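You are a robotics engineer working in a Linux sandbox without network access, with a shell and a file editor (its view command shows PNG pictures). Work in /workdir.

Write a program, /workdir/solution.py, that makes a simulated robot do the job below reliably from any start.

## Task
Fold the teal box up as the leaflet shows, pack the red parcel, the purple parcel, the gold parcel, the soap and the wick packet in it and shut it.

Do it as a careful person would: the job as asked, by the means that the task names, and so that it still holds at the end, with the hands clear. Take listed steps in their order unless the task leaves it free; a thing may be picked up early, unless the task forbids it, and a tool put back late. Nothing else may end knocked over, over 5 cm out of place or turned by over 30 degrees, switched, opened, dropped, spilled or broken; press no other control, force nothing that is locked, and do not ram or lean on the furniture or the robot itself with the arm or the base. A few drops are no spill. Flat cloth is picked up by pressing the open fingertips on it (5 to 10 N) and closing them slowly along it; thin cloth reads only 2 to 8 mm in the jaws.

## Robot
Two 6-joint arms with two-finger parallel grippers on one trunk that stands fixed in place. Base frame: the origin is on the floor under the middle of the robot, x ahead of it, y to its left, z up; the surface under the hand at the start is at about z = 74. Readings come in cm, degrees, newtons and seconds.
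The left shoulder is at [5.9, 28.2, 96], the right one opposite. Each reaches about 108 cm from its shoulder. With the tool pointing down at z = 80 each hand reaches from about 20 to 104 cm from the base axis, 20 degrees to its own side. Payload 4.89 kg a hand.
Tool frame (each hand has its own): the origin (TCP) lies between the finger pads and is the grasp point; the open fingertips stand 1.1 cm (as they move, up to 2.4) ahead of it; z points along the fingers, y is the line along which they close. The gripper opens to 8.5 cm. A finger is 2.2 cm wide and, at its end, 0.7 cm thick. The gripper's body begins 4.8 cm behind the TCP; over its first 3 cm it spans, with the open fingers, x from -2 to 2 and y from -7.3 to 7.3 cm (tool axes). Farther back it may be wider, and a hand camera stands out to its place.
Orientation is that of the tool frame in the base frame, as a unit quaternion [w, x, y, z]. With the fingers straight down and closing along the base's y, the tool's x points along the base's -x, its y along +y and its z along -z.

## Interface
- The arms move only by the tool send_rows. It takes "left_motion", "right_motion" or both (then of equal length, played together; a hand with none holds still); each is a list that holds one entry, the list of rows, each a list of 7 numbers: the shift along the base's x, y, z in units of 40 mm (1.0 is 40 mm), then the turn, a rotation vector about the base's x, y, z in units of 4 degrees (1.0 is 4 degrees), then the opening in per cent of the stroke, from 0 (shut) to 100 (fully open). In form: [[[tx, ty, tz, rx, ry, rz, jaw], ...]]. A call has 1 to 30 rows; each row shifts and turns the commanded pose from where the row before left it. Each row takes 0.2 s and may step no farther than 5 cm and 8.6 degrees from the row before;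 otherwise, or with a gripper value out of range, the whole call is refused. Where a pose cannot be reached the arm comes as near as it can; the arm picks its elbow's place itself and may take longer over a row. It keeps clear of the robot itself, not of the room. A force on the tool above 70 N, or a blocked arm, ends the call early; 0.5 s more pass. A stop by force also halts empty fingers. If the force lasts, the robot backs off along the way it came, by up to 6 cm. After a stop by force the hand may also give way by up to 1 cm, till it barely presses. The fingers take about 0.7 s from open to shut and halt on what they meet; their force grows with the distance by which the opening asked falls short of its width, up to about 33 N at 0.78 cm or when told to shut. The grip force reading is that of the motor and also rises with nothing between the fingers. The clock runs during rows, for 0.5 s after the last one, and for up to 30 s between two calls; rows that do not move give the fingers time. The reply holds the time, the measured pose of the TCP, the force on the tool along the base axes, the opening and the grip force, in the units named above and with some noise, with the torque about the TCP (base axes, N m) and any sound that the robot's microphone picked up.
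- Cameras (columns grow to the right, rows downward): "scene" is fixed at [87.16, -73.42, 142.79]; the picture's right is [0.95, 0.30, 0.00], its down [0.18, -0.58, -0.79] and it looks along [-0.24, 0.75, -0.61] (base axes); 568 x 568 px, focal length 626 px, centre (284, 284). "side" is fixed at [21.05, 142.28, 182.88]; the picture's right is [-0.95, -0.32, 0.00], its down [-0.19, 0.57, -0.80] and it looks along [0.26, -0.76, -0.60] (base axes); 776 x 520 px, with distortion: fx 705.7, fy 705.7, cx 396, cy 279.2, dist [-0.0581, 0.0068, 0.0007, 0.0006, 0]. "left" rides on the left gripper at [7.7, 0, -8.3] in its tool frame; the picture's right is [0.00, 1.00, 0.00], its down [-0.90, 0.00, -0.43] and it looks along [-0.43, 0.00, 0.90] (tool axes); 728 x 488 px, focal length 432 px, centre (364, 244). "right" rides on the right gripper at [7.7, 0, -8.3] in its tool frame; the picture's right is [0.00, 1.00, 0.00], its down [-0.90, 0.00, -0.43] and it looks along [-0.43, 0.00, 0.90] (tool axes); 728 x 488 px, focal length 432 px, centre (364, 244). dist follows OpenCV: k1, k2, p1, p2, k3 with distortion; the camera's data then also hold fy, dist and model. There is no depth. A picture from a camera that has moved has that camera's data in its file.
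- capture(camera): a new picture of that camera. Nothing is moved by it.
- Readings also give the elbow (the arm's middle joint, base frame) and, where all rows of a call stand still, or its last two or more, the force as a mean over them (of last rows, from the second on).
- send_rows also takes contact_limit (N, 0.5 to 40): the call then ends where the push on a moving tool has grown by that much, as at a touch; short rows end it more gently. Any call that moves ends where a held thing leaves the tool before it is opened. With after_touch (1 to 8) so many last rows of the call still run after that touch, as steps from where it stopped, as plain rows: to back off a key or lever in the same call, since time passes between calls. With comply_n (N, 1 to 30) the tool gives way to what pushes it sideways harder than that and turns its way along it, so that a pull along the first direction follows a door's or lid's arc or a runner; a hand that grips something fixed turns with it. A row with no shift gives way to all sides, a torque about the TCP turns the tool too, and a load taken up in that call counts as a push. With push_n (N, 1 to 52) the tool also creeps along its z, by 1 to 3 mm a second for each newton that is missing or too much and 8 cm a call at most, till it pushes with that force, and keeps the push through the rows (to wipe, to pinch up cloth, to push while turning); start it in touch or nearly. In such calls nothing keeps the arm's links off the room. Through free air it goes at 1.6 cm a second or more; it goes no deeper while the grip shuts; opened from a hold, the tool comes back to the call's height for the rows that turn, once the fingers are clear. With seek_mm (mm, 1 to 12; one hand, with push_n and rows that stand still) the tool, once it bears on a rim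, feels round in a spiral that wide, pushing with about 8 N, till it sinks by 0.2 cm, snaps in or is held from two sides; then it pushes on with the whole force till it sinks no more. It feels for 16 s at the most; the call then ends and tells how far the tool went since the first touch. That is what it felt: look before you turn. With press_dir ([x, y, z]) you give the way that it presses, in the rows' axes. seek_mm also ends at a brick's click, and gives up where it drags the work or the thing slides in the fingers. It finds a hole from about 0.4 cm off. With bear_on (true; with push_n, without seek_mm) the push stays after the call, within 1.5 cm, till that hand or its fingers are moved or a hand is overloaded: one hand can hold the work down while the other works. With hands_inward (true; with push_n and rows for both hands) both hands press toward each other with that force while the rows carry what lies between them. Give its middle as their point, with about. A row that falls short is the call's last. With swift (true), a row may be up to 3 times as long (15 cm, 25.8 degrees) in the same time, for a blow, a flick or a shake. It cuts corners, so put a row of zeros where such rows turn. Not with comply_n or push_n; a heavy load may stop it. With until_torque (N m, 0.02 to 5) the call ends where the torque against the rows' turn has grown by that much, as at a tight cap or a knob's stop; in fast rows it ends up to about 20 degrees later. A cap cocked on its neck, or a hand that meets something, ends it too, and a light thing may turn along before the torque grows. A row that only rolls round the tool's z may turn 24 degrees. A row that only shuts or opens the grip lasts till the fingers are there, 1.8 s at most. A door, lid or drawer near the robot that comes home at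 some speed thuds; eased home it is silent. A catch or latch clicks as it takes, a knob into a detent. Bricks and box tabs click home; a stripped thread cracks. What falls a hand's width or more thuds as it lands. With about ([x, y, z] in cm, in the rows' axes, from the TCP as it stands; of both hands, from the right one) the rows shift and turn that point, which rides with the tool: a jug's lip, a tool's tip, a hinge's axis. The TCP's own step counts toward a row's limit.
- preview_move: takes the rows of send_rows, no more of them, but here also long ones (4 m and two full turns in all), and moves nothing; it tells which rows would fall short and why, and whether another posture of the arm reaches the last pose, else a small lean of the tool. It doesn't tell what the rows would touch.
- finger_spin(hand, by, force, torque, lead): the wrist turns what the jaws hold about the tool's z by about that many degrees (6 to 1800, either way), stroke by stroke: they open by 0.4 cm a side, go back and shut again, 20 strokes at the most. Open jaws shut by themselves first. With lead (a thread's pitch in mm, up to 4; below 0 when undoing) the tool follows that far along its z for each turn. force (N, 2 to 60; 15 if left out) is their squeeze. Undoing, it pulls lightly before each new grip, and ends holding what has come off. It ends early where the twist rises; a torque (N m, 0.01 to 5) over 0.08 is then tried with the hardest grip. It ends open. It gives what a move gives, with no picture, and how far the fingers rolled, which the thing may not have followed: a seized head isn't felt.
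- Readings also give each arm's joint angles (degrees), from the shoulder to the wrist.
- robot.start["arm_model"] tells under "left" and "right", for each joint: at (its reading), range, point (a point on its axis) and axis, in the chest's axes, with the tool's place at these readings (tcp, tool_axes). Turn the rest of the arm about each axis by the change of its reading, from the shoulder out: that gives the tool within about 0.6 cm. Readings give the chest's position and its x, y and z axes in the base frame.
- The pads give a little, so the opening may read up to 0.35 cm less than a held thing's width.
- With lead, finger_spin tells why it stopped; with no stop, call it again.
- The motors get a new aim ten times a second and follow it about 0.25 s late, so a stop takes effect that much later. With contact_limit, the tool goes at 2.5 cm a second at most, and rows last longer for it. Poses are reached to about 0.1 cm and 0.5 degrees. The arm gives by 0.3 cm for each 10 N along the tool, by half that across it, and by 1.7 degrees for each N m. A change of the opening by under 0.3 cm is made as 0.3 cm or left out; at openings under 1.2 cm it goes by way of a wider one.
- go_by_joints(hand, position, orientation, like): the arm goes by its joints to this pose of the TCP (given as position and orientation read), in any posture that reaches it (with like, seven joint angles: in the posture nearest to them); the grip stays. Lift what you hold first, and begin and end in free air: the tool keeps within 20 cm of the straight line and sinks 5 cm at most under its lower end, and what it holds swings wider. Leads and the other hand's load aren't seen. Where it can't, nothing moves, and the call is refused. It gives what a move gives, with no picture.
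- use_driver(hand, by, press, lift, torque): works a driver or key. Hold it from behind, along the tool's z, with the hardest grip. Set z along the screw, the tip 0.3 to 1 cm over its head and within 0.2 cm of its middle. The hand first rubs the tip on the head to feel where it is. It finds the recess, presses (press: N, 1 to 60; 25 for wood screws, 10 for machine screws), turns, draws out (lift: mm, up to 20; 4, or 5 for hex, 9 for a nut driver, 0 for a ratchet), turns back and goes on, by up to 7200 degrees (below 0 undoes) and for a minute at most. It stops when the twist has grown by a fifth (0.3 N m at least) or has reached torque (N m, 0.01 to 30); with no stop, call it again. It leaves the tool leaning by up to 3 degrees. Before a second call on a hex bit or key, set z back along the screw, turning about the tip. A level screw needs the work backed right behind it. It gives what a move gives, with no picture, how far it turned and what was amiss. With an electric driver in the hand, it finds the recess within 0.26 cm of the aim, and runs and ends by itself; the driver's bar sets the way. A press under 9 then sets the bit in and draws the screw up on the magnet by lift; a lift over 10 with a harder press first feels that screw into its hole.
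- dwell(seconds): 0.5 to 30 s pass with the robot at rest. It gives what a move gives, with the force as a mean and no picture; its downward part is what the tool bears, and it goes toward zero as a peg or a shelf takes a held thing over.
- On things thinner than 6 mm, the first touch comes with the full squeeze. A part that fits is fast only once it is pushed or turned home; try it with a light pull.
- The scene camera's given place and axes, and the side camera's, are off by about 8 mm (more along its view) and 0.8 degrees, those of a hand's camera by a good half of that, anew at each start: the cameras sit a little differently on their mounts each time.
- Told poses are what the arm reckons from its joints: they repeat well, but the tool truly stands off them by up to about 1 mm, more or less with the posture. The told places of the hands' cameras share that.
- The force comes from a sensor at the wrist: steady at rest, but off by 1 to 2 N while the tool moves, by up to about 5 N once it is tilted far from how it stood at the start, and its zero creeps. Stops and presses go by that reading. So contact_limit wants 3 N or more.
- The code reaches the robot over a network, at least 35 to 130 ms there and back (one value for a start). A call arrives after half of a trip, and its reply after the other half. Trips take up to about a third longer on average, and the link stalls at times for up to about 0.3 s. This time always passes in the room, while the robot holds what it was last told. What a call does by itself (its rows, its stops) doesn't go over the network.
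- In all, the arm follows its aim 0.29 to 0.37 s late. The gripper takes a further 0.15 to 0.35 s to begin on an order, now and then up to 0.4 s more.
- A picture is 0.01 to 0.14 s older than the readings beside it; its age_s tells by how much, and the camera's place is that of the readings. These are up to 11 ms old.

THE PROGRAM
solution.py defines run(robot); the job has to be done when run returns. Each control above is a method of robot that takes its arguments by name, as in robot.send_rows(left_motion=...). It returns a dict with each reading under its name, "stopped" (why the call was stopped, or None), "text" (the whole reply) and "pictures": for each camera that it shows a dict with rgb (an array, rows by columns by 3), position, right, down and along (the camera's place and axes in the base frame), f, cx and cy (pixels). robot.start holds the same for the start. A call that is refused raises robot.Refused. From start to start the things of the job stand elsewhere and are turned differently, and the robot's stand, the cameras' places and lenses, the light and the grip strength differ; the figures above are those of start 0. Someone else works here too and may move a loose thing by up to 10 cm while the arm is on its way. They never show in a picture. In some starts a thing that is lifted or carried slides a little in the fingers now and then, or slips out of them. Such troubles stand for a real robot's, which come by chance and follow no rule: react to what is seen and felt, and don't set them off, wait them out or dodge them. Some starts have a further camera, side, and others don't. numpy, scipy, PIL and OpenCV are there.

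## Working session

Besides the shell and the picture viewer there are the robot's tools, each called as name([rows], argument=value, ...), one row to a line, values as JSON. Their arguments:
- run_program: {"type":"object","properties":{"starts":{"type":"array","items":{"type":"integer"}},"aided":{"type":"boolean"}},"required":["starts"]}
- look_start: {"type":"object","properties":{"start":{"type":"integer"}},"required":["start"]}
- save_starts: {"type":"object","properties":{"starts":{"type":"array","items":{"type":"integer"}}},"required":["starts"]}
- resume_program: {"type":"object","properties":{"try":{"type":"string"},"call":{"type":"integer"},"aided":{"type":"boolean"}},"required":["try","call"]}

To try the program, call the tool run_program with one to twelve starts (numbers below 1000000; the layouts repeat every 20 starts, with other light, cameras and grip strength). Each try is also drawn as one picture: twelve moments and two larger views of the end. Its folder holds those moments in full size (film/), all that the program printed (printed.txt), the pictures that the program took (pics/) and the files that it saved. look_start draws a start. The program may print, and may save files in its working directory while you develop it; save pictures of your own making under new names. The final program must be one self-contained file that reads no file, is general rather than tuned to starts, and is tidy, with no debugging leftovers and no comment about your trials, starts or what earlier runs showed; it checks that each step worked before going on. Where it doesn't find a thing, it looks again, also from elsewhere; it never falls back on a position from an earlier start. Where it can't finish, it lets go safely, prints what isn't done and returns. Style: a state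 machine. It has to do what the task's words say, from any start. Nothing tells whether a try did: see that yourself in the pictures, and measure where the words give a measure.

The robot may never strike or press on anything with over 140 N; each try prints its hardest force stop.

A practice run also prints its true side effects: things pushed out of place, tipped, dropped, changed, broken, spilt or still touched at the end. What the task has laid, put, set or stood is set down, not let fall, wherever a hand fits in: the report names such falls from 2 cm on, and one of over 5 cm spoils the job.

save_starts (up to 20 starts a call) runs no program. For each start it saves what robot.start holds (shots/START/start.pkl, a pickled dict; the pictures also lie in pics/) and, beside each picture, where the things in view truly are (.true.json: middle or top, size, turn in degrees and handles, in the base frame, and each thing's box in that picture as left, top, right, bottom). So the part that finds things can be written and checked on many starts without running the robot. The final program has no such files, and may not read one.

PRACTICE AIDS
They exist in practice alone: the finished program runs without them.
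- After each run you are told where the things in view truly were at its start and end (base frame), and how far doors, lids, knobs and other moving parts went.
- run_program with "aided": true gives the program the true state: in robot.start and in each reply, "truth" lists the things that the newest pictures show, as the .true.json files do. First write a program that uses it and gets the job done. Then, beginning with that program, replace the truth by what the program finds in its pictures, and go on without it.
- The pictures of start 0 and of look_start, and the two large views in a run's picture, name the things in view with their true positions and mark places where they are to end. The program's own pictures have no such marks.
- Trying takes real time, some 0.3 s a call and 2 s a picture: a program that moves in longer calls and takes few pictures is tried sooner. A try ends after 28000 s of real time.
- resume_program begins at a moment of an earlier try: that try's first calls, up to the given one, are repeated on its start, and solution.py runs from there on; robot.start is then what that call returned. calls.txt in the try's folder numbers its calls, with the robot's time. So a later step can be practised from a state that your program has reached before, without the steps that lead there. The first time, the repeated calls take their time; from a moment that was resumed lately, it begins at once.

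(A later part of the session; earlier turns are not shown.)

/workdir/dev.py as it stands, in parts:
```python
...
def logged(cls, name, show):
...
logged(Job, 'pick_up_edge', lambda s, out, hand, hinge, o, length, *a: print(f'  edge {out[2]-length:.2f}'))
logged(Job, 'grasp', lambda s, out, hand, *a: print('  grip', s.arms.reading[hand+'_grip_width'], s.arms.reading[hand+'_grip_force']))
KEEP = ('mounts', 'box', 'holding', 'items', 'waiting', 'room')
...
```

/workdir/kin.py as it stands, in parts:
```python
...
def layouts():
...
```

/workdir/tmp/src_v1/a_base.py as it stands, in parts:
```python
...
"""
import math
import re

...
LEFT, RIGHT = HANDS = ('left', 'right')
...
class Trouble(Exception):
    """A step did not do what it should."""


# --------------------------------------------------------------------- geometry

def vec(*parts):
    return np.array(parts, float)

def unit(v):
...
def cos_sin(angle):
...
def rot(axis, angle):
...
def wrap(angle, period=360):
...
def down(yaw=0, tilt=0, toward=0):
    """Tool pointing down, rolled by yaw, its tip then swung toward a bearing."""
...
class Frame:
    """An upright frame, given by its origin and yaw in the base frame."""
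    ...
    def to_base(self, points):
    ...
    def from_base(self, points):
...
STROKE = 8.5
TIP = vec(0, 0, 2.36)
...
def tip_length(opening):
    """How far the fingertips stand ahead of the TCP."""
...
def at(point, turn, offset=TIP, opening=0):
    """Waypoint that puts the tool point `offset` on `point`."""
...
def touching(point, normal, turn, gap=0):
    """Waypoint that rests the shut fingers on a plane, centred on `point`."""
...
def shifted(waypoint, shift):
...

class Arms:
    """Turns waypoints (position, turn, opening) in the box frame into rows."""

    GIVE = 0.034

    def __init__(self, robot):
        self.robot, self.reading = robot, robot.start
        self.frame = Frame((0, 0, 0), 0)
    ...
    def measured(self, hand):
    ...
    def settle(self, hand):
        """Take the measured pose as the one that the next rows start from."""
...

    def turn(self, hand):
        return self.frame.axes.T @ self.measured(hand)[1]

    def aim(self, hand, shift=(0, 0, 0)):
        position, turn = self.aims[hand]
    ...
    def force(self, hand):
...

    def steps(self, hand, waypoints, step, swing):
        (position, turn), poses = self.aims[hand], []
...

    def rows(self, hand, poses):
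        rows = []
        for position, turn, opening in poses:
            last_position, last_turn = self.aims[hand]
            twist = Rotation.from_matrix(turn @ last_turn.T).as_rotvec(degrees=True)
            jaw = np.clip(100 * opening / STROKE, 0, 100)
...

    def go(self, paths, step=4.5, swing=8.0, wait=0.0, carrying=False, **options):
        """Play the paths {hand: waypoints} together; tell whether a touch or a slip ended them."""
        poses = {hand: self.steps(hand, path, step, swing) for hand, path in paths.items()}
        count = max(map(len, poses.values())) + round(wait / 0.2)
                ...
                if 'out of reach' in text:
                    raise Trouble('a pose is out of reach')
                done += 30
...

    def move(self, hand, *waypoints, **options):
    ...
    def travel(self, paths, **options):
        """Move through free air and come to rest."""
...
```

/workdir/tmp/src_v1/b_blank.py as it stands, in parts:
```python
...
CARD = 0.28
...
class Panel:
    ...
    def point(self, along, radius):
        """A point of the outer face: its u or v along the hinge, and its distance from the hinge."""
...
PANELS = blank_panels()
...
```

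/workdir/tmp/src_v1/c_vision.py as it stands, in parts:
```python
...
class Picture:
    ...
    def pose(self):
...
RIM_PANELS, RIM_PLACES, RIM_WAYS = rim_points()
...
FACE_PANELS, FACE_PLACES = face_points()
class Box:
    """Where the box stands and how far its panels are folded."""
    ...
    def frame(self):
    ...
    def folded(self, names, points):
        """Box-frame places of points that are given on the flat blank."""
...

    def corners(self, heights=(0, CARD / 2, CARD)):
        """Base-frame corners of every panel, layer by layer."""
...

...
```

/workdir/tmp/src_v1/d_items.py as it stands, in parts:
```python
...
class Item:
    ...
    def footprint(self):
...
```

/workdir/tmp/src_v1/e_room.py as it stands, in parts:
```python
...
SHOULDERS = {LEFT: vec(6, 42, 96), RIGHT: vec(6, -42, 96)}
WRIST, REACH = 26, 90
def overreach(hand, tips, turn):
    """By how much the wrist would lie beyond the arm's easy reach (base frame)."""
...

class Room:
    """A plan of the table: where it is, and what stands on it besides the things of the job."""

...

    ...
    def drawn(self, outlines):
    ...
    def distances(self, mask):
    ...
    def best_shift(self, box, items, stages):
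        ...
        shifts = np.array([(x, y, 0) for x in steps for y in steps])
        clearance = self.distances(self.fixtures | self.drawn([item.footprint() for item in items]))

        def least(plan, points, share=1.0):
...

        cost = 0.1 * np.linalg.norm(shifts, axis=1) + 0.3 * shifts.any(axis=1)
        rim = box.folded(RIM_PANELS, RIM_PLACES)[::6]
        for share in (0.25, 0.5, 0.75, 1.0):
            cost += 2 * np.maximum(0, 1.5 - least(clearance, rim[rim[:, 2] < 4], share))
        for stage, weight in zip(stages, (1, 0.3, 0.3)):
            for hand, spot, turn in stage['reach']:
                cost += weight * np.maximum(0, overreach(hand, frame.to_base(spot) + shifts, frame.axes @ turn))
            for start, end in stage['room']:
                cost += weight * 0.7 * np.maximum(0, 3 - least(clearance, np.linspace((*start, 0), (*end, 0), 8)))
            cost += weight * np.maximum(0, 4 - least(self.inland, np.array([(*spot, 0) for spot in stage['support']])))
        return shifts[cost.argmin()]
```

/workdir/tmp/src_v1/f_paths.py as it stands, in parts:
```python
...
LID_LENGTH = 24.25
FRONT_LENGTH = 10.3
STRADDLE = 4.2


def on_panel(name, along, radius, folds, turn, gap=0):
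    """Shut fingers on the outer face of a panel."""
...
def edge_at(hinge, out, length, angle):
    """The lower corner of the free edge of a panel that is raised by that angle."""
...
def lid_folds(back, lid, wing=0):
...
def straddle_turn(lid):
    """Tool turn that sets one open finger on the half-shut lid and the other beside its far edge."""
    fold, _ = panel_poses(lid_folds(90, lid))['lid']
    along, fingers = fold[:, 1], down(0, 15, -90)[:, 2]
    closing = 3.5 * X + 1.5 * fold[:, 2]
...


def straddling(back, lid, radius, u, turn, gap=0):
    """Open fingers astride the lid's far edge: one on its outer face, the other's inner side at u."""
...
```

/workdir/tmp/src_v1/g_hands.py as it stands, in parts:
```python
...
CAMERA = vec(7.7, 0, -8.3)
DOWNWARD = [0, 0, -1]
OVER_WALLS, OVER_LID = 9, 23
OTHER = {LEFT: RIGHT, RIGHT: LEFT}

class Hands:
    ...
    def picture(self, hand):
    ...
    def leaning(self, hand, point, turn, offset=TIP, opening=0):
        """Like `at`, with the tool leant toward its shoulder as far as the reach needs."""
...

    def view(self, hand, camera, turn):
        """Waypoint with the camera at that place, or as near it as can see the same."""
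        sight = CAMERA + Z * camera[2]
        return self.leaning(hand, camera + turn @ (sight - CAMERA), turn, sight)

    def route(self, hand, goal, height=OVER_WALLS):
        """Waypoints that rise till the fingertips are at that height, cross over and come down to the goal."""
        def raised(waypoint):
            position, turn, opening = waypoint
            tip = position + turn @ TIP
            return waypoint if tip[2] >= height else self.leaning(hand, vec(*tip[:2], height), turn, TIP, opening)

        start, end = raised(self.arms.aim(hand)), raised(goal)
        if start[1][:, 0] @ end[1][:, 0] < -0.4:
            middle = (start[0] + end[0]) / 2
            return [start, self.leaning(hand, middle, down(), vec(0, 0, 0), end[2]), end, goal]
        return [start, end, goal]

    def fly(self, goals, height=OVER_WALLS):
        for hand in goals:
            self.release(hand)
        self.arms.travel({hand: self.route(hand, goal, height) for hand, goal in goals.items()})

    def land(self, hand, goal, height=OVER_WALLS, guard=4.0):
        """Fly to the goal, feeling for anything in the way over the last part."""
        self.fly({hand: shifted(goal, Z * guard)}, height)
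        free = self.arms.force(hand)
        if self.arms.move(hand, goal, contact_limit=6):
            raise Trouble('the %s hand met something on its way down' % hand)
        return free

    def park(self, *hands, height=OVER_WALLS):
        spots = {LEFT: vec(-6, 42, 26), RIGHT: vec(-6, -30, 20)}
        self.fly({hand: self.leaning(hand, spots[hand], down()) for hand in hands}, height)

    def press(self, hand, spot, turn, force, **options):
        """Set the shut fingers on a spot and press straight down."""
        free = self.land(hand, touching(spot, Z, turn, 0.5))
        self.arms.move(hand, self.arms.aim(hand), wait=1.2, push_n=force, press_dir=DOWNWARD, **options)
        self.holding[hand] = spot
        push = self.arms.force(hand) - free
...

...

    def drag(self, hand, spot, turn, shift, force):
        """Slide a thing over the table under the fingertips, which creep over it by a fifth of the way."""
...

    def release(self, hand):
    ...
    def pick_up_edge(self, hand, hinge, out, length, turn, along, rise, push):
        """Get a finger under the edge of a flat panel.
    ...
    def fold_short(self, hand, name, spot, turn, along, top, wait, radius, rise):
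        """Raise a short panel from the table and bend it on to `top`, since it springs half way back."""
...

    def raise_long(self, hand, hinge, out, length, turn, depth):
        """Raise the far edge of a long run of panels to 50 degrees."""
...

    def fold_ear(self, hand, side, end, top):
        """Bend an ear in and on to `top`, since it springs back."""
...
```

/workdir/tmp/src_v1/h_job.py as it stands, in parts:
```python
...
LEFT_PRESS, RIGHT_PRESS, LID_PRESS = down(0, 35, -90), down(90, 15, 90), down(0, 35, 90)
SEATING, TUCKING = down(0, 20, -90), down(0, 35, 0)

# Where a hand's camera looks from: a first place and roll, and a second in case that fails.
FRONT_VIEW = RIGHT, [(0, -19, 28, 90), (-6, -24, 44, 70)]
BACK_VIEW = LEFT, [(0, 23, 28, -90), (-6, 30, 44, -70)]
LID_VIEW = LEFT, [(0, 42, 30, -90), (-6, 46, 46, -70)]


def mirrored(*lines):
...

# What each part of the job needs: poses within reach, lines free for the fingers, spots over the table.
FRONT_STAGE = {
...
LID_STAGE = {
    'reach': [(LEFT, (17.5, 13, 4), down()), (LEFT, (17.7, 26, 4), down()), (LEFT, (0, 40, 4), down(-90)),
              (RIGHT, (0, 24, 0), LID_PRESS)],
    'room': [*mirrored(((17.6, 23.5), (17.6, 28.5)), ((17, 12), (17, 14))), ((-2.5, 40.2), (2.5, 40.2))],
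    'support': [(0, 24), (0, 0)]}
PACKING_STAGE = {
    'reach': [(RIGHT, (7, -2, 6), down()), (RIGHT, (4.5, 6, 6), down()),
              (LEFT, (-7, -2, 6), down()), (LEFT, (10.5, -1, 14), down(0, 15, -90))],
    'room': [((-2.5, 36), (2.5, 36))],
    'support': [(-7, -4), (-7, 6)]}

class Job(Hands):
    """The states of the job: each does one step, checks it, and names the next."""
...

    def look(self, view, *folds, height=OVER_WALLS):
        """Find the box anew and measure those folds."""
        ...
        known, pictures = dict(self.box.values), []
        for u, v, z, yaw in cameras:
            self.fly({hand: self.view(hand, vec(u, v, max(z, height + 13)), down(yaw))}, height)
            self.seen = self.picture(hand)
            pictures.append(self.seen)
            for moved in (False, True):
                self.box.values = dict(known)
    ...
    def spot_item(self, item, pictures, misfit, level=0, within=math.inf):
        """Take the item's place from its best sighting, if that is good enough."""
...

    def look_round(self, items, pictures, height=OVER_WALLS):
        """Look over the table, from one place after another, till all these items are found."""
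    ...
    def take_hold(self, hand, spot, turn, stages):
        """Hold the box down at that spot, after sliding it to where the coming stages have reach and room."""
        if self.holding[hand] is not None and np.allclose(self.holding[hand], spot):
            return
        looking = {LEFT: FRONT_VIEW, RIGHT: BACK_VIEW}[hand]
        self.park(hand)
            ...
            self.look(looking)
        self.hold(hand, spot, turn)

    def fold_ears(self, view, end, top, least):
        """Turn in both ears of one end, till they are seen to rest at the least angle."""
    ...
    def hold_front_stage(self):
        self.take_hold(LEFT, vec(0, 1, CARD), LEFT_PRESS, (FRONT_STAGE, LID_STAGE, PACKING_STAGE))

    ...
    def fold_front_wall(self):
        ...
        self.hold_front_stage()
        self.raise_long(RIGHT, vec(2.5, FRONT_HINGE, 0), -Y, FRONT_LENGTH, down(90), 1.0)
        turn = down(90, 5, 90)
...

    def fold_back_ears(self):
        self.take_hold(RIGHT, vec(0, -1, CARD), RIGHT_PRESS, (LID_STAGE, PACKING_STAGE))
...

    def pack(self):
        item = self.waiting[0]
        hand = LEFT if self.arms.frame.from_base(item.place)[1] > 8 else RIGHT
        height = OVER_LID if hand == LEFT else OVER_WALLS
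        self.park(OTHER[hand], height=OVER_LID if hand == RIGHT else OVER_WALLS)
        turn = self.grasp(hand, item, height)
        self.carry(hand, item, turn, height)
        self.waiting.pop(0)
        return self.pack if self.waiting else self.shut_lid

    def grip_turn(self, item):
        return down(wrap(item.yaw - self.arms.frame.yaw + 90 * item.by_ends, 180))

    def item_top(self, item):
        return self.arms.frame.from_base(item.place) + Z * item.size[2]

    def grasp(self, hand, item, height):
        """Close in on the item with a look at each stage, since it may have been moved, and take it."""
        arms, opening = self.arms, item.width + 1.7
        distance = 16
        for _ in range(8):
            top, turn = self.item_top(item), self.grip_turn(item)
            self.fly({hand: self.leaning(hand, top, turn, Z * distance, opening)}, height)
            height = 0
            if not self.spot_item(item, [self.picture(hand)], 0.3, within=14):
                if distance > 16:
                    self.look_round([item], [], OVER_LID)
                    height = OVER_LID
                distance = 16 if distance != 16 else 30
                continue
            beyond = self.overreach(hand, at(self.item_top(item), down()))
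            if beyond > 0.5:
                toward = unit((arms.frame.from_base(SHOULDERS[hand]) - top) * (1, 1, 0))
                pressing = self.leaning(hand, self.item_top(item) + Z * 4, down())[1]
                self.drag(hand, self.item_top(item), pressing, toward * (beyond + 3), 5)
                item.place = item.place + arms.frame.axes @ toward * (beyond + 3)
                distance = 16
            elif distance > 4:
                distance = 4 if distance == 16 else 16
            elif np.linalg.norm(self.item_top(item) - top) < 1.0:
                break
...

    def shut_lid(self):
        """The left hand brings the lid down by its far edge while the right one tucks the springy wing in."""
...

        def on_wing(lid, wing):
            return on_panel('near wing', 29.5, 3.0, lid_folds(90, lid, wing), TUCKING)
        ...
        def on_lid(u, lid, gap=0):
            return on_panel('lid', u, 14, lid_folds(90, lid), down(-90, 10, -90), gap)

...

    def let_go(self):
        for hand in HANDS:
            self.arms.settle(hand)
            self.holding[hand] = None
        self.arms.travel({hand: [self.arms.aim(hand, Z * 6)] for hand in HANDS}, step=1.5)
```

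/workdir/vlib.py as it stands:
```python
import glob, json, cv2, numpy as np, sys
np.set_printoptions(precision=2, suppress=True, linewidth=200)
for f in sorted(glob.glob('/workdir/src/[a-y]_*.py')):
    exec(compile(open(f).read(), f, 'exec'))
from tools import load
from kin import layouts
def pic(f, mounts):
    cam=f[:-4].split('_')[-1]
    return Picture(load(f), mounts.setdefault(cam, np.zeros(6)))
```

```bash
cd /workdir
python3 - <<'E'
p='src/g_hands.py'; s=open(p).read()
a=s.index("    def press(self"); b=s.index("    def drag(self")
s=s[:a]+'''    def press(self, hand, spot, turn, force, height=OVER_WALLS, **options):
        """Set the shut fingers on a spot and press straight down."""
        free = self.land(hand, touching(spot, Z, turn, 0.5), height, max(4, height - spot[2] - 10))
        self.arms.move(hand, self.arms.aim(hand), wait=1.2, push_n=force, press_dir=DOWNWARD, **options)
        self.holding[hand] = spot
        push = self.arms.force(hand) - free
        if push[2] < force / 3:
            raise Trouble('the %s hand finds nothing to press on' % hand)
        return push

    def hold(self, hand, spot, turn, force=30, height=OVER_WALLS):
        """Keep the box down on the table with one hand."""
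        if self.holds(hand, spot):
            return
        push = self.press(hand, spot, turn, force, height, bear_on=True)
        self.arms.move(hand, self.arms.aim(hand, Arms.GIVE * push * (1, 1, 0)),
                       wait=0.6, push_n=force, press_dir=DOWNWARD, bear_on=True)

    def holds(self, hand, spot):
        return self.holding[hand] is not None and np.allclose(self.holding[hand], spot)

'''+s[b:]
a=s.index("    def raise_long("); b=s.index("    def fold_ear(")
s=s[:a]+'''    def raise_long(self, hand, hinge, out, length, now, turn, depth):
        """Raise the far edge of a long run of panels from where it is now to 50 degrees."""
        if now < 9:
            (turn, finger, opening), hinge, length = self.pick_up_edge(
                hand, hinge, out, length * cos_sin(now)[0], turn, X, 0.9, 0.3)
            length, first = length / cos_sin(now)[0], 0
        else:
            finger, opening, first = TIP - 1.1 * X * np.sign(turn[:, 0] @ out), 0, min(40, now - 4)
        path = []
        for angle in (4, 6, 8, 11, 14, 17, 20, 25, 30, 35, 40, 50):
            edge = edge_at(hinge, out, length - 0.1, angle) - out * np.interp(angle, [15, 30], [0.3, 0])
            lean = rot(np.cross(Z, out), 25 if first else np.interp(angle, [5, 17.5], [0, 25]))
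            if angle >= first and edge[2] > depth + 0.2:
                path.append(at(edge, lean @ turn, finger - Z * depth, opening))
        if first:
            self.land(hand, shifted(path[0], out * 2.5), OVER_LID)
        self.arms.move(hand, *path, step=0.8)

'''+s[b:]
open(p,'w').write(s)

p='src/h_job.py'; s=open(p).read()
a=s.index("# What each part of the job needs"); b=s.index("class Job(")
s=s[:a]+'''# What each half of the job needs: poses within reach, lines free for the fingers now and
# once the items are packed, and spots over the table.
FRONT_STAGE = {
    'reach': [(RIGHT, (19, -3.5, 4), down()), (RIGHT, (17.5, -13, 4), down()),
              (LEFT, (0, 1, 0), LEFT_PRESS), (LEFT, (-3.5, -9, 6), SEATING)],
    'room': [*mirrored(((18.8, -6), (18.8, -1)), ((17, -12), (17, -14))), ((0, -22.2), (5, -22.2))],
    'later room': [],
    'support': [(0, 1), (-3.5, -10)]}
BACK_STAGE = {
    'reach': [(LEFT, (17.5, 13, 4), down()), (LEFT, (17.7, 26, 4), down()), (LEFT, (0, 40, 4), down(-90)),
              (LEFT, (-7, -2, 6), down()), (LEFT, (10.5, -1, 14), down(0, 15, -90)),
              (RIGHT, (0, 24, 0), LID_PRESS), (RIGHT, (7, -2, 6), down()), (RIGHT, (4.5, 6, 6), down())],
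    'room': [*mirrored(((17, 12), (17, 14))), ((-2.5, 40.2), (2.5, 40.2))],
    'later room': mirrored(((17.6, 23.5), (17.6, 28.5))),
    'support': [(0, 24), (-7, -4), (-7, 6)]}


'''+s[b:]
s=s.replace("""        if self.holding[hand] is not None and np.allclose(self.holding[hand], spot):
            return
        looking""","""        if self.holds(hand, spot):
            return
        looking""")
s=s.replace("(FRONT_STAGE, LID_STAGE, PACKING_STAGE))","(FRONT_STAGE, BACK_STAGE))")
s=s.replace("FRONT_LENGTH, down(90), 1.0)","FRONT_LENGTH, 0, down(90), 1.0)")
a=s.index("    def fold_back_ears("); b=s.index("    def pack(")
s=s[:a]+'''    def hold_back_stage(self):
        self.take_hold(RIGHT, vec(0, -1, CARD), RIGHT_PRESS, (BACK_STAGE,))

    def fold_back_ears(self):
        self.hold_back_stage()
        self.fold_ears(BACK_VIEW, 'back', 165, 90)
        return self.raise_back_wall

    def swing_back_wall(self, wait):
        """Stand the back wall up by the lid, and ease it back to where it stays by itself."""
        now, = self.look(LID_VIEW, 'back', height=OVER_LID if self.box.values['back'] > 9 else OVER_WALLS)
        length = LID_LENGTH + PANELS['flap'].length * (self.box.values['flap'] < 45)
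        self.raise_long(LEFT, PANELS['back'].point(0, 0), Y, length, now, down(-90), 1.5)
        path = [on_panel('lid', 0, length - inset, lid_folds(back, 12), down(-90, lean, -90))
                for back, inset, lean in ((50, 6.8, 25), (70, 8, 15), (85, 9, 10), (90, 9, 10))]
        self.arms.move(LEFT, *path, step=1.2, wait=wait)
        low = on_panel('lid', 0, length - 5.5, lid_folds(28, 5), down(-90, 25, -90), 1)
        self.arms.travel({LEFT: [*path[::-1], low, shifted(low, vec(0, 5, 4))]}, step=1.5)
        self.box.values['back'] = 36
        if self.look(LID_VIEW, 'back', height=OVER_LID)[0] < 22:
            raise Trouble('the back wall has not come up')

    def raise_back_wall(self):
        self.hold_back_stage()
        self.swing_back_wall(1)
        return self.pack

'''+s[b:]
s=s.replace("return self.pack if self.waiting else self.shut_lid","return self.pack if self.waiting else self.fold_lid_edges")
a=s.index("    def shut_lid("); b=s.index("        def on_wing(")
s=s[:a]+'''    def fold_lid_edges(self):
        """Fold wings and flap.  The near wing is left springy: its rub on the side wall keeps the lid shut."""
        self.park(LEFT, height=OVER_LID)
        self.look(FRONT_VIEW, height=OVER_LID)
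        self.hold(RIGHT, vec(0, 24, CARD), LID_PRESS, height=OVER_LID)
        self.box.values.update(back=0, lid=0)
        creases = {'far wing': (26, down(), -Y, 172, 6, 101, 90), 'near wing': (26, down(), -Y, 90, 0.4, 41, 28),
                   'flap': (0, down(-90), X, 175, 8, 103, 96)}
        for _ in range(4):
            angles = dict(zip(creases, self.look(LID_VIEW, *creases)))
            low = [name for name in creases if angles[name] < creases[name][-1]]
            if not low:
                self.box.values['back'] = 18
                return self.bring_lid_up
            for name in low:
                spot, turn, along, top, wait, rest, _ = creases[name]
                self.fold_short(LEFT, name, spot, turn, along, top, wait, 2.6, 0.8)
                self.box.values[name] = rest
        raise Trouble('the flap or a wing does not keep its crease')

    def hold_front_wall(self):
        if not self.holds(RIGHT, WALL_TOP):
            self.look(FRONT_VIEW, height=OVER_LID)
            self.hold(RIGHT, WALL_TOP, down(90, 8, 90), 12)

    def bring_lid_up(self):
        self.park(LEFT, height=OVER_LID)
        self.hold_front_wall()
        self.swing_back_wall(3)
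        return self.shut_lid

    def shut_lid(self):
        """The left hand brings the lid down by its far edge while the right one tucks the springy wing in."""
        arms = self.arms
        self.hold_front_wall()
        turn = straddle_turn(28)
        behind = straddling(25, 0, 18, 13.2, turn, 1.5)
        self.fly({LEFT: shifted(behind, vec(0, 4, 4))}, OVER_LID)
        arms.move(LEFT, behind, *(straddling(back, lid, radius, 13.2, turn) for back, lid, radius in (
            (35, 0, 17), (50, 8, 16.5), (70, 12, 16), (85, 15, 14.5), (90, 20, 14), (90, 28, 14))), step=1.2)
        arms.move(LEFT, straddling(90, 28, 14, 11.98, turn), step=0.5, wait=5)
        self.box.values.update(back=90, lid=28)
        self.look(FRONT_VIEW)
        self.look(SIDE_VIEW, 'lid', 'near wing')
        arms.move(LEFT, straddling(90, 28, 14, 11.98, turn), step=0.5)

'''+s[b:]
s=s.replace('''FRONT_VIEW = RIGHT, [(0, -19, 28, 90), (-6, -24, 44, 70)]
BACK_VIEW = LEFT, [(0, 23, 28, -90), (-6, 30, 44, -70)]
LID_VIEW = LEFT, [(0, 42, 30, -90), (-6, 46, 46, -70)]
''','''FRONT_VIEW = RIGHT, [(0, -19, 28, down(90)), (-6, -24, 44, down(70))]
SIDE_VIEW = RIGHT, [(-29, -8, 28, TUCKING), (-26, -22, 34, down(35, 30, 35))]
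BACK_VIEW = LEFT, [(0, 23, 28, down(-90)), (-6, 30, 44, down(-70))]
LID_VIEW = LEFT, [(0, 42, 30, down(-90)), (-6, 46, 46, down(-70))]
WALL_TOP = vec(0, -9.9, 5.3)
''').replace("a first place and roll,","a first place and turn,")
s=s.replace("for u, v, z, yaw in cameras:","for u, v, z, turn in cameras:").replace("max(z, height + 13)), down(yaw))","max(z, height + 13)), turn)")
s=s.replace("self.hold(hand, spot, turn)\n","self.hold(hand, spot, turn)\n")
open(p,'w').write(s)

p='src/e_room.py'; s=open(p).read()
s=s.replace('''        clearance = self.distances(self.fixtures | self.drawn([item.footprint() for item in items]))
''','''        clearances = {'room': self.distances(self.fixtures | self.drawn([item.footprint() for item in items])),
                      'later room': self.distances(self.fixtures)}
''')
s=s.replace("least(clearance, rim[rim","least(clearances['room'], rim[rim")
s=s.replace("zip(stages, (1, 0.3, 0.3))","zip(stages, (1, 0.3))")
s=s.replace('''            for start, end in stage['room']:
                cost += weight * 0.7 * np.maximum(0, 3 - least(clearance, np.linspace((*start, 0), (*end, 0), 8)))
''','''            for kind, clearance in clearances.items():
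                for start, end in stage[kind]:
                    cost += weight * 0.7 * np.maximum(0, 3 - least(clearance, np.linspace((*start, 0), (*end, 0), 8)))
''')
open(p,'w').write(s)
E
cat fake.py | head -90; cat fakeall.sh
```

```text
"""offline: perfect perception, IK along all rows"""
import sys,pickle; sys.path.insert(0,'/workdir')
from vlib import *
from kin import ARM
L=layouts()
class Fake:
    class Refused(Exception): pass
    def __init__(s,n):
        s.start=pickle.load(open(f'/workdir/shots/{n}/start.pkl','rb')); s.t=0; s.tag=''; s.bad={}; s.calls=0
        s.p={};s.R={};s.q={}
        for h in HANDS:
            s.p[h]=np.array(s.start[h+'_position']); w,x,y,z=s.start[h+'_orientation']; s.R[h]=Rotation.from_quat([x,y,z,w]).as_matrix(); s.q[h]=ARM[h].ik(s.p[h],s.R[h])[0]
    def send_rows(s,**k):
        s.calls+=1; out={'stopped':None,'text':'heard: click, click'}
        n=max(len(k[h+'_motion'][0]) for h in HANDS if h+'_motion' in k); s.t+=0.2*n+0.6
        for i in range(n):
            for h in HANDS:
                if h+'_motion' not in k: continue
                r=np.array(k[h+'_motion'][0][i]); assert np.linalg.norm(r[:3])<=1.25 and np.linalg.norm(r[3:6])<=2.15
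                s.p[h]=s.p[h]+4*r[:3]; s.R[h]=Rotation.from_rotvec(4*r[3:6],degrees=True).as_matrix()@s.R[h]
                if np.abs(r[:6]).max()>1e-6:
                    s.q[h],e=ARM[h].ik(s.p[h],s.R[h],s.q[h],it=25)
                    s.elbow=max(getattr(s,'elbow',0),np.degrees(s.q[h][2]))
                    if e>0.1: s.bad[s.tag,h]=max(s.bad.get((s.tag,h),(0,))[0],round(float(e),1)),s.calls
        for h in HANDS:
            x,y,z,w=Rotation.from_matrix(s.R[h]).as_quat()
            out.update({h+'_position':list(s.p[h]),h+'_orientation':[w,x,y,z],h+'_force':[0,0,k.get('push_n',0)],h+'_grip_force':5,h+'_grip_width':0})
        return out
def go(n):
    T=L[n]; b=T['teal box']; r=Fake(n); job=Job(r); log=[]
    job.picture=lambda h:None
    def search(self,p,span,sw): self.values.update(x=b['centre'][0],y=b['centre'][1],yaw=b['yaw'])
    Box.search=search; Box.fit=lambda *a:1; Box.scan=lambda *a:None
    def spot(item,*a,**k):
        if item.place is None: item.place=vec(*T[item.name]['centre'][:2],74); item.yaw=T[item.name]['yaw']
        return True
    job.spot_item=spot
    def init(self,p,box,items):
        rows,cols=np.indices(self.SHAPE); x=10+cols*.5; y=-110+rows*.5
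        self.inland=np.maximum(0,x-(b['centre'][0]-22))
        self.fixtures=(x>max(c[:,0].max() for c in box.corners())+(2 if n in (2,5,11,12,15) else 4))&(abs(y-b['centre'][1]-12)<24)
    Room.__init__=init
    fe=job.fold_ear; job.fold_ear=lambda *a:fe(*a)*0+5
    dr=job.drag; job.drag=lambda *a:(log.append(f"{r.tag}:{(job.arms.frame.axes@a[3])[:2].round(0)}"),dr(*a))
    state=job.survey; ts=[]
    while state: r.tag=state.__name__; state=state(); ts.append(round(r.t))
    print(n,round(r.t),r.calls,round(r.elbow),*log,'BAD' if r.bad else '',r.bad or '')
    return ts
if __name__=='__main__':
    for n in map(int,sys.argv[1:]) if sys.argv[1:] else range(20): ts=go(n)
    print(ts)
cd /workdir; (python3 fake.py 0 1 2 3 4 5 6 7 8 9 > tmp/f1.txt 2>&1 & python3 fake.py 10 11 12 13 14 15 16 17 18 19 > tmp/f2.txt 2>&1; wait); cat tmp/f1.txt tmp/f2.txt
```

```bash
cd /workdir && python3 - <<'E'
from vlib import *
L=layouts()
for n in range(20):
    T=L[n]; b=T['teal box']; f=Frame((*b['centre'][:2],74),b['yaw'])
    print(n, '%.0f %.0f %.0f'%(*b['centre'][:2],b['yaw']), *['%s(%.0f,%.0f,%.0f)'%(k[0],*f.from_base(T[k]['centre'])[:2],wrap(T[k]['yaw']-b['yaw'],180)) for k in ('red parcel','purple parcel','soap','gold parcel','wick packet')])
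E
```

```text
0 67 -0 29 r(-32,-21,77) p(0,-29,40) s(-22,-21,64) g(13,43,-5) w(23,30,-6)
1 65 -3 1 r(-7,-35,-75) p(11,-30,66) s(22,-37,31) g(5,58,22) w(19,41,46)
2 78 -24 10 r(-20,-26,-5) p(7,-28,-79) s(-9,-28,-29) g(-5,59,83) w(-6,44,81)
3 65 -19 -3 r(-10,-35,71) p(3,-30,30) s(25,-18,81) g(-13,44,8) w(1,51,58)
4 71 -19 7 r(-8,-30,77) p(0,-29,78) s(8,-32,29) g(10,52,-86) w(-2,51,75)
5 72 -16 -17 r(27,-12,-34) p(4,-27,-47) s(-4,-39,-35) g(-25,44,51) w(1,51,40)
6 59 -12 5 r(-15,-28,-51) p(-2,-29,78) s(7,-29,19) g(2,56,11) w(18,46,-22)
7 59 -15 19 r(4,-28,-78) p(-22,-24,16) s(-9,-37,85) g(1,50,-36) w(22,25,13)
8 68 -7 9 r(-15,-34,16) p(3,-41,19) s(15,-36,-44) g(2,48,-67) w(28,49,59)
9 61 1 6 r(-2,-34,18) p(25,-36,-65) s(-15,-38,12) g(2,51,-2) w(29,38,-33)
10 74 -3 16 r(-26,-32,36) p(-1,-34,66) s(17,-27,-5) g(-0,51,-27) w(23,47,-60)
11 74 6 -15 r(-8,-30,-83) p(7,-37,-45) s(18,-22,61) g(-26,34,-72) w(-10,48,76)
12 69 1 5 r(-17,-40,13) p(6,-40,34) s(-5,-28,-44) g(8,54,15) w(17,43,-28)
13 68 -8 5 r(-18,-26,75) p(8,-31,-34) s(-3,-26,-6) g(-9,51,-26) w(7,54,-35)
14 65 -13 9 r(-17,-30,-3) p(-5,-31,63) s(21,-29,-60) g(1,54,60) w(18,42,29)
15 66 -13 -11 r(-4,-28,-13) p(4,-38,39) s(23,-24,47) g(9,46,11) w(-22,31,-28)
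16 61 -21 -9 r(-2,-32,59) p(8,-29,-66) s(19,-33,61) g(-19,49,24) w(-16,40,-9)
17 62 -1 7 r(-13,-29,27) p(-0,-30,-80) s(16,-24,0) g(-2,54,65) w(29,33,72)
18 58 -3 26 r(-29,-23,-63) p(-12,-32,63) s(-2,-30,-82) g(20,52,12) w(27,36,-67)
19 64 -18 20 r(-7,-32,68) p(15,-29,55) s(-15,-30,72) g(15,51,4) w(4,53,-58)
```

```bash
cd /workdir && python3 - <<'E'
import re
p='src/a_base.py'; s=open(p).read()
s=s.replace('''class Arms:
''','''def between(start, waypoints, step, swing):
    """The waypoints, with as many others put in as keep each shift and turn within step and swing."""
    (position, turn, _), path = start, []
    for goal, goal_turn, opening in waypoints:
        shift, twist = goal - position, Rotation.from_matrix(goal_turn @ turn.T).as_rotvec()
        count = math.ceil(max(1, np.linalg.norm(shift) / step, np.degrees(np.linalg.norm(twist)) / swing))
        path += [(position + shift * share, Rotation.from_rotvec(twist * share).as_matrix() @ turn, opening)
                 for share in np.arange(1, count + 1) / count]
        position, turn = goal, goal_turn
    return path


class Arms:
''')
a=s.index("    def steps(self"); b=s.index("    def rows(self")
s=s[:a]+s[b:]
s=s.replace('''            last_position, last_turn = self.aims[hand]
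''','''            position, turn = self.frame.to_base(position), self.frame.axes @ turn
            last_position, last_turn = self.aims[hand]
''')
s=s.replace("self.steps(hand, path, step, swing)","between(self.aim(hand), path, step, swing)")
s=s.replace('''    def turn(self, hand):
        return self.frame.axes.T @ self.measured(hand)[1]

''','''    def grips(self, hand):
        return self.openings[hand] > 3 and self.reading[hand + '_grip_force'] > 1

''')
open(p,'w').write(s)

p='src/c_vision.py'; s=open(p).read()
s=s.replace('''    def corners(self''','''    def surface(self):
        """Box-frame points all over the box."""
        return np.vstack([self.folded(RIM_PANELS, RIM_PLACES)[::6], self.folded(FACE_PANELS, FACE_PLACES)])

    def corners(self''')
open(p,'w').write(s)

p='src/e_room.py'; s=open(p).read()
s=s.replace('''        clearances = {'room': self.distances(self.fixtures | self.drawn([item.footprint() for item in items])),
                      'later room': self.distances(self.fixtures)}
''','''        clearance = self.distances(self.fixtures | self.drawn([item.footprint() for item in items]))
''')
s=s.replace("least(clearances['room'], rim[rim[:, 2] < 4], share)","least(clearance, box.surface(), share)").replace("        rim = box.folded(RIM_PANELS, RIM_PLACES)[::6]\n","")
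s=s.replace('''            for kind, clearance in clearances.items():
                for start, end in stage[kind]:
                    cost +=''','''            for start, end in stage['room']:
                cost +=''')
open(p,'w').write(s)

p='src/f_paths.py'; s=open(p).read()
s=s.replace("down(0, 15, -90)[:, 2]","STRADDLING[:, 2]").replace("STRADDLE = 4.2\n","STRADDLE, STRADDLING = 4.2, down(0, 25, -90)\n")
open(p,'w').write(s)

p='src/g_hands.py'; s=open(p).read()
s=s.replace("OVER_WALLS, OVER_LID = 9, 23\n","")
a=s.index("    def view(self"); b=s.index("    def holds(self")
s=s[:a]+'''    def view(self, hand, camera, turn):
        """Waypoint with the camera at that place, or as near it as can see the same."""
        sight = CAMERA + Z * camera[2]
        return self.leaning(hand, camera + turn @ (sight - CAMERA), turn, sight)

    def raised(self, hand, waypoint, surface):
        """The waypoint, lifted as far as the hand needs to clear the items and the box's surface."""
        position, turn, opening = waypoint
        tip = position + turn @ TIP
        aside = np.linalg.norm(surface[:, :2] - tip[:2], axis=1)
        height = max(8.5, np.max(surface[:, 2] + 3.6 - 2 * np.maximum(0, aside - 9)))
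        return waypoint if tip[2] >= height else self.leaning(hand, vec(*tip[:2], height), turn, TIP, opening)

    def route(self, hand, *goals):
        """Waypoints that rise, cross over by way of the goals and come down to the last one."""
        start, surface = self.arms.aim(hand), self.box.surface()
        if start[1][:, 0] @ goals[0][1][:, 0] < -0.4:
            goals = self.leaning(hand, (start[0] + goals[0][0]) / 2, down(), vec(0, 0, 0), goals[0][2]), *goals
        return [self.raised(hand, waypoint, surface) for waypoint in (start, *between(start, goals, 4, 7))] + [goals[-1]]

    def fly(self, goals):
        for hand in goals:
            self.release(hand)
        self.arms.travel({hand: self.route(hand, goal) for hand, goal in goals.items()})

    def land(self, hand, goal, guard=4.0):
        """Fly to the goal, feeling for anything in the way over the last part; give the force read in free air."""
        self.fly({hand: shifted(goal, Z * guard)})
        free = self.arms.force(hand)
        if self.arms.move(hand, goal, contact_limit=6):
            raise Trouble('the %s hand met something on its way down' % hand)
        return free

    def park(self, *hands):
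        spots = {LEFT: vec(-6, 46, 26), RIGHT: vec(-6, -30, 20)}
        self.fly({hand: self.leaning(hand, spots[hand], down()) for hand in hands})

    def press(self, hand, spot, turn, force, guard=4.0, **options):
        """Set the shut fingers on a spot and press straight down."""
        free = self.land(hand, touching(spot, Z, turn, 0.5), guard)
        self.arms.move(hand, self.arms.aim(hand), wait=1.2, push_n=force, press_dir=DOWNWARD, **options)
        self.holding[hand] = spot
        return self.arms.force(hand) - free

    def hold(self, hand, spot, turn, force=30, guard=4.0):
        """Keep the box down on the table with one hand."""
        push = self.press(hand, spot, turn, force, guard, bear_on=True)
        self.arms.move(hand, self.arms.aim(hand, Arms.GIVE * push * (1, 1, 0)),
                       wait=0.8, push_n=force, press_dir=DOWNWARD, bear_on=True)
        if abs(self.arms.position(hand)[2] - touching(spot, Z, turn)[0][2]) > 0.6:
            raise Trouble('the %s hand does not rest on the box' % hand)

'''+s[b:]
s=s.replace("self.land(hand, shifted(path[0], out * 2.5), OVER_LID)","self.land(hand, shifted(path[0], out * 2.5))")
s+='''
    def set_down(self, hand, item, place, turn):
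        """Carry the held item to a place and lower it till it touches; tell whether it got all the way."""
        arms, tip = self.arms, Z * tip_length(item.width)
        start, held, _ = arms.aim(hand)
        rest = place + Z * (item.size[2] - GRIP_DEPTH)
        drawn_in = self.leaning(hand, vec(min(start[0], 12), start[1], start[2]), held, vec(0, 0, 0), item.squeezed)
        path = self.route(hand, drawn_in, self.leaning(hand, rest + Z * 5.5, turn, tip, item.squeezed))
        if not arms.travel({hand: path}, carrying=True):
            arms.move(hand, at(rest - Z * 0.5, turn, tip, item.squeezed), contact_limit=4, carrying=True)
        here = arms.position(hand) + turn @ tip
        item.place = arms.frame.to_base(here * (1, 1, 0))
        if not arms.grips(hand):
            raise Trouble('the %s has left the fingers' % item.name)
        return here[2] < rest[2] + 0.7

    def open_fingers(self, hand):
        """Let go of what rests on something, and rise clear of it."""
        self.arms.move(hand, (*self.arms.aim(hand)[:2], min(STROKE, self.arms.openings[hand] + 1.0)), wait=0.6)
        self.arms.travel({hand: [self.arms.aim(hand, Z * 5)]})
'''
s=s.replace("DOWNWARD = [0, 0, -1]\n","DOWNWARD = [0, 0, -1]\nGRIP_DEPTH = 1.7\n")
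open(p,'w').write(s)

p='src/h_job.py'; s=open(p).read()
s=s.replace('''lines free for the fingers now and
# once the items are packed, and spots over the table.''','lines free for the fingers, spots over the table.')
s=s.replace("    'later room': [],\n","").replace("""    'room': [*mirrored(((17, 12), (17, 14))), ((-2.5, 40.2), (2.5, 40.2))],
    'later room': mirrored(((17.6, 23.5), (17.6, 28.5))),""","""    'room': [*mirrored(((17, 12), (17, 14)), ((18.2, 22), (18.2, 28))), ((-2.5, 40.2), (2.5, 40.2))],""")
s=s.replace("(LEFT, (10.5, -1, 14), down(0, 15, -90))","(LEFT, (10.5, -1, 14), STRADDLING)")
a=s.index("    def look(self"); b=s.index("            for moved in")
s=s[:a]+'''    def look(self, view, *folds, earlier=()):
        """Find the box anew and measure those folds."""
        hand, cameras = view
        known, pictures = dict(self.box.values), list(earlier)
        for *camera, turn in cameras:
            self.fly({hand: self.raised(hand, self.view(hand, vec(*camera), turn), self.box.surface())})
            self.seen = self.picture(hand)
            pictures.append(self.seen)
'''+s[b:]
s=s.replace("def look_round(self, items, pictures, height=OVER_WALLS)","def look_round(self, items, pictures)").replace("down(yaw))}, height)","down(yaw))})")
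s=s.replace("now, = self.look(LID_VIEW, 'back', height=OVER_LID if self.box.values['back'] > 9 else OVER_WALLS)","now, = self.look(LID_VIEW, 'back')")
s=s.replace("self.hold(RIGHT, vec(0, 24, CARD), LID_PRESS, height=OVER_LID)","self.hold(RIGHT, vec(0, 24, CARD), LID_PRESS, guard=13)")
s=s.replace(", height=OVER_LID","").replace("}, OVER_LID)","})")
s=s.replace("self.look(SIDE_VIEW, 'lid', 'near wing')","if abs(self.look(SIDE_VIEW, 'lid', 'near wing', earlier=[self.seen])[0] - 28) > 10:\n            raise Trouble('the lid has not come along')")
a=s.index("    def pack("); b=s.index("    def fold_lid_edges(")
s=s[:a]+'''    def pack(self):
        """Put the next item in its slot.  After a mishap, the ones packed before it are looked at again."""
        item = self.waiting[0]
        hand = LEFT if self.arms.frame.from_base(item.place)[1] > 12 else RIGHT
        self.park(OTHER[hand])
        self.close_in(hand, item)
        if not self.in_slot(item):
            rest, self.waiting = self.waiting, [item, *(other for other in self.items if other is not item)]
            self.carry(hand, item)
            self.waiting = rest
        self.waiting.pop(0)
        return self.pack if self.waiting else self.fold_lid_edges

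    def grip_turn(self, item):
        return down(wrap(item.yaw - self.arms.frame.yaw + 90 * item.by_ends, 180))

    def item_top(self, item):
        return self.arms.frame.from_base(item.place) + Z * item.size[2]

    def in_slot(self, item):
        return np.linalg.norm((self.item_top(item) - item.slot)[:2]) < 0.8 and abs(self.grip_turn(item)[0, 0]) < 0.15

    def close_in(self, hand, item):
        """Bring the open fingers over the item, with a look at each stage, since it may have been moved."""
        arms, distance = self.arms, 16
        for _ in range(10):
            top, turn = self.item_top(item), self.grip_turn(item)
            self.fly({hand: self.leaning(hand, top, turn, Z * distance, item.width + 1.7)})
            if not self.spot_item(item, [self.picture(hand)], 0.3, within=14):
                if distance > 16:
                    self.look_round([item], [])
                distance = 16 if distance != 16 else 30
                continue
            beyond = self.overreach(hand, at(self.item_top(item), down()))
            if beyond > 0.5:
                toward = unit((arms.frame.from_base(SHOULDERS[hand]) - top) * (1, 1, 0))
                pressing = self.leaning(hand, self.item_top(item) + Z * 4, down())[1]
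                self.drag(hand, self.item_top(item), pressing, toward * (beyond + 3), 5)
                item.place = item.place + arms.frame.axes @ toward * (beyond + 3)
                distance = 16
            elif self.in_slot(item) or distance == 4 and np.linalg.norm(self.item_top(item) - top) < 1.0:
                return
            else:
                distance = 4 if distance <= 16 else 16
        raise Trouble('the %s is not found at rest' % item.name)

    def carry(self, hand, item):
        """Take the item, set it down in its slot and see that it lies there."""
        arms, turn, origin = self.arms, self.grip_turn(item), self.arms.frame.from_base(item.place)
        gripping = at(self.item_top(item) - Z * GRIP_DEPTH, turn, Z * tip_length(item.width), item.width + 1.7)
        arms.travel({hand: [shifted(gripping, Z * 2.6)]})
        if arms.move(hand, gripping, contact_limit=4):
            raise Trouble('the fingers met something beside the %s' % item.name)
        arms.move(hand, (*gripping[:2], item.squeezed), wait=0.8)
        if not arms.grips(hand):
            raise Trouble('the fingers missed the %s' % item.name)
        placing = down(-90 if turn[1, 0] > 0 else 90)
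        if not self.set_down(hand, item, item.slot, placing):
            self.set_down(hand, item, origin, turn)
            raise Trouble('something lies in the slot of the %s' % item.name)
        self.open_fingers(hand)
        self.fly({hand: self.leaning(hand, item.slot, placing, Z * 20, arms.openings[hand])})
        if not (self.spot_item(item, [self.picture(hand)], 0.3, CARD, within=5) and self.in_slot(item)):
            raise Trouble('the %s does not lie in its slot' % item.name)

'''+s[b:]
a=s.index("    def let_go(")
s=s[:a]+'''    def let_go(self):
        """Set down whatever is held, and lift both hands off."""
        for hand in HANDS:
            self.arms.settle(hand)
            self.holding[hand] = None
            if self.arms.grips(hand):
                self.arms.move(hand, self.arms.aim(hand, -Z * self.arms.position(hand)[2]), contact_limit=4)
                self.open_fingers(hand)
        self.arms.travel({hand: [self.leaning(hand, *self.arms.aim(hand, Z * 6)[:2], vec(0, 0, 0), self.arms.openings[hand])]
                          for hand in HANDS}, step=1.5)
'''
open(p,'w').write(s)
p='src/d_items.py'; s=open(p).read(); s=s.replace("4.72","4.68"); open(p,'w').write(s)
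p='dev.py'; s=open(p).read()
s=s.replace("logged(Job, 'grasp', lambda s, out, hand, *a: print('  grip', s.arms.reading[hand+'_grip_width'], s.arms.reading[hand+'_grip_force']))","logged(Job, 'set_down', lambda s, out, hand, *a: print('  grip', out, s.arms.reading[hand+'_grip_width'], s.arms.reading[hand+'_grip_force']))")
open(p,'w').write(s)
p='fake.py'; s=open(p).read()
s=s.replace("    fe=job.fold_ear; job.fold_ear=lambda *a:fe(*a)*0+5\n","    Box.ear_angle=lambda s,p,n:s.values[n]*1.1\n    sd=job.set_down; job.set_down=lambda h,i,p,t:(sd(h,i,p,t),setattr(i,'yaw',job.arms.frame.yaw+90*(not i.by_ends)))[0]\n")
s=s.replace("h+'_grip_force':5","h+'_grip_force':5*(k[h+'_motion'][0][-1][6]>50 if h+'_motion' in k else 0)")
open(p,'w').write(s)
E
grep -n "OVER_\|height" src/[gh]_*.py; time bash fakeall.sh
```

```text
src/g_hands.py:47:        height = max(8.5, np.max(surface[:, 2] + 3.6 - 2 * np.maximum(0, aside - 9)))
src/g_hands.py:48:        return waypoint if tip[2] >= height else self.leaning(hand, vec(*tip[:2], height), turn, TIP, opening)
src/g_hands.py:117:        def lifter_at(radius, height, share=0):
src/g_hands.py:118:            return at(hinge + out * radius + along * half + Z * height,
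0 631 222 157 fold_sides:[-4. -1.]  
1 628 216 145  
2 648 228 154 fold_sides:[-11.  -1.] fold_back_ears:[-3. -1.] BAD {('shut_lid', 'left'): (10.1, 223)}
3 631 222 156 fold_sides:[-2.  1.]  
4 632 222 145 fold_sides:[-3.  2.]  
5 638 222 153 fold_sides:[-10.   4.]  
6 637 222 157 fold_sides:[-1.  2.]  
7 635 222 159 fold_sides:[-3.  1.]  
8 624 216 141  
9 626 216 146  
[10, 93, 140, 186, 196, 261, 296, 321, 344, 367, 391, 415, 510, 556, 626]
10 651 228 138 fold_sides:[-6. -3.] pack:[-6. -1.]  
11 633 222 129 fold_sides:[-4. -1.]  
12 632 222 140 fold_sides:[-2. -1.]  
13 623 216 143  
14 626 216 148  
15 648 228 163 fold_back_ears:[-3. -4.] fold_back_ears:[-5. -4.]  
16 634 222 162 fold_sides:[-1.  1.]  
17 626 216 147  
18 627 216 161  
19 619 216 149  
[11, 94, 141, 187, 197, 262, 297, 321, 340, 363, 385, 409, 504, 550, 619]
real	0m25.914s
user	0m46.997s
sys	0m0.320s
```

```bash
cd /workdir && python3 - <<'E'
p='src/h_job.py'; s=open(p).read()
s=s.replace("return on_panel('lid', u, 14, lid_folds(90, lid), down(-90, 10, -90), gap)","return on_panel('lid', u, 14, lid_folds(90, lid), down(-90, 25, -90), gap)")
s=s.replace("(RIGHT, (4.5, 6, 6), down())],","(RIGHT, (4.5, 6, 6), down()),\n              (RIGHT, (-17, -3, 14), TUCKING)],")
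s=s.replace("""            self.fly({hand: self.raised(hand, self.view(hand, vec(*camera), turn), self.box.surface())})
""","""            with contextlib.suppress(OutOfReach):
                self.fly({hand: self.raised(hand, self.view(hand, vec(*camera), turn), self.box.surface())})
""")
open(p,'w').write(s)
p='src/a_base.py'; s=open(p).read()
s=s.replace("import math\n","import contextlib\nimport math\n")
s=s.replace('''should."""

''','''should."""


class OutOfReach(Trouble):
    """An arm fell short of a pose."""

''',1)
s=s.replace("raise Trouble('a pose is out of reach')","raise OutOfReach('a pose is out of reach')")
open(p,'w').write(s)
p='src/e_room.py'; s=open(p).read()
s=s.replace('''class Room:''','''def cramp(hand, tips, turn):
    """By how much the wrist would come nearer to the shoulder than the elbow can fold (base frame)."""
    return 34 - np.linalg.norm(tips - WRIST * turn[:, 2] - SHOULDERS[hand] * (1, 2 / 3, 1), axis=-1)


class Room:''')
s=s.replace("""                cost += weight * np.maximum(0, overreach(hand, frame.to_base(spot) + shifts, frame.axes @ turn))
""","""                for strain in (overreach, cramp):
                    cost += weight * np.maximum(0, strain(hand, frame.to_base(spot) + shifts, frame.axes @ turn))
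""")
open(p,'w').write(s)
E
bash fakeall.sh | grep -v '^\['; echo "MAX_FAIL=1; TRACE=('shut_lid',)" > tmp/opts.py; ./build.sh dev
```

```text
0 631 222 157 fold_sides:[-4. -1.]  
1 627 216 145  
2 638 222 149 fold_sides:[-11.  -1.] BAD {('fold_back_ears', 'left'): (7.5, 78), ('shut_lid', 'left'): (4.4, 217)}
3 631 222 154 fold_sides:[-1.  2.]  
4 631 222 145 fold_sides:[-3.  2.]  
5 638 222 153 fold_sides:[-10.   4.]  
6 641 222 152 fold_sides:[-0.  9.]  
7 651 229 151 fold_sides:[-0.  2.] fold_back_ears:[  6. -12.]  
8 624 216 141  
9 625 216 146  
10 651 228 138 fold_sides:[-6. -3.] pack:[-6. -1.]  
11 633 222 129 fold_sides:[-4. -1.]  
12 631 222 140 fold_sides:[-2. -1.]  
13 623 216 143  
14 635 222 144 fold_back_ears:[ 3. -0.]  
15 635 222 155 fold_back_ears:[-2. -3.]  
16 634 222 160 fold_sides:[-0.  3.]  
17 626 216 147  
18 648 228 155 fold_sides:[1. 7.] fold_back_ears:[ 3. -2.]  
19 629 222 146 fold_back_ears:[ 2. -0.]  
1380 solution.py
```

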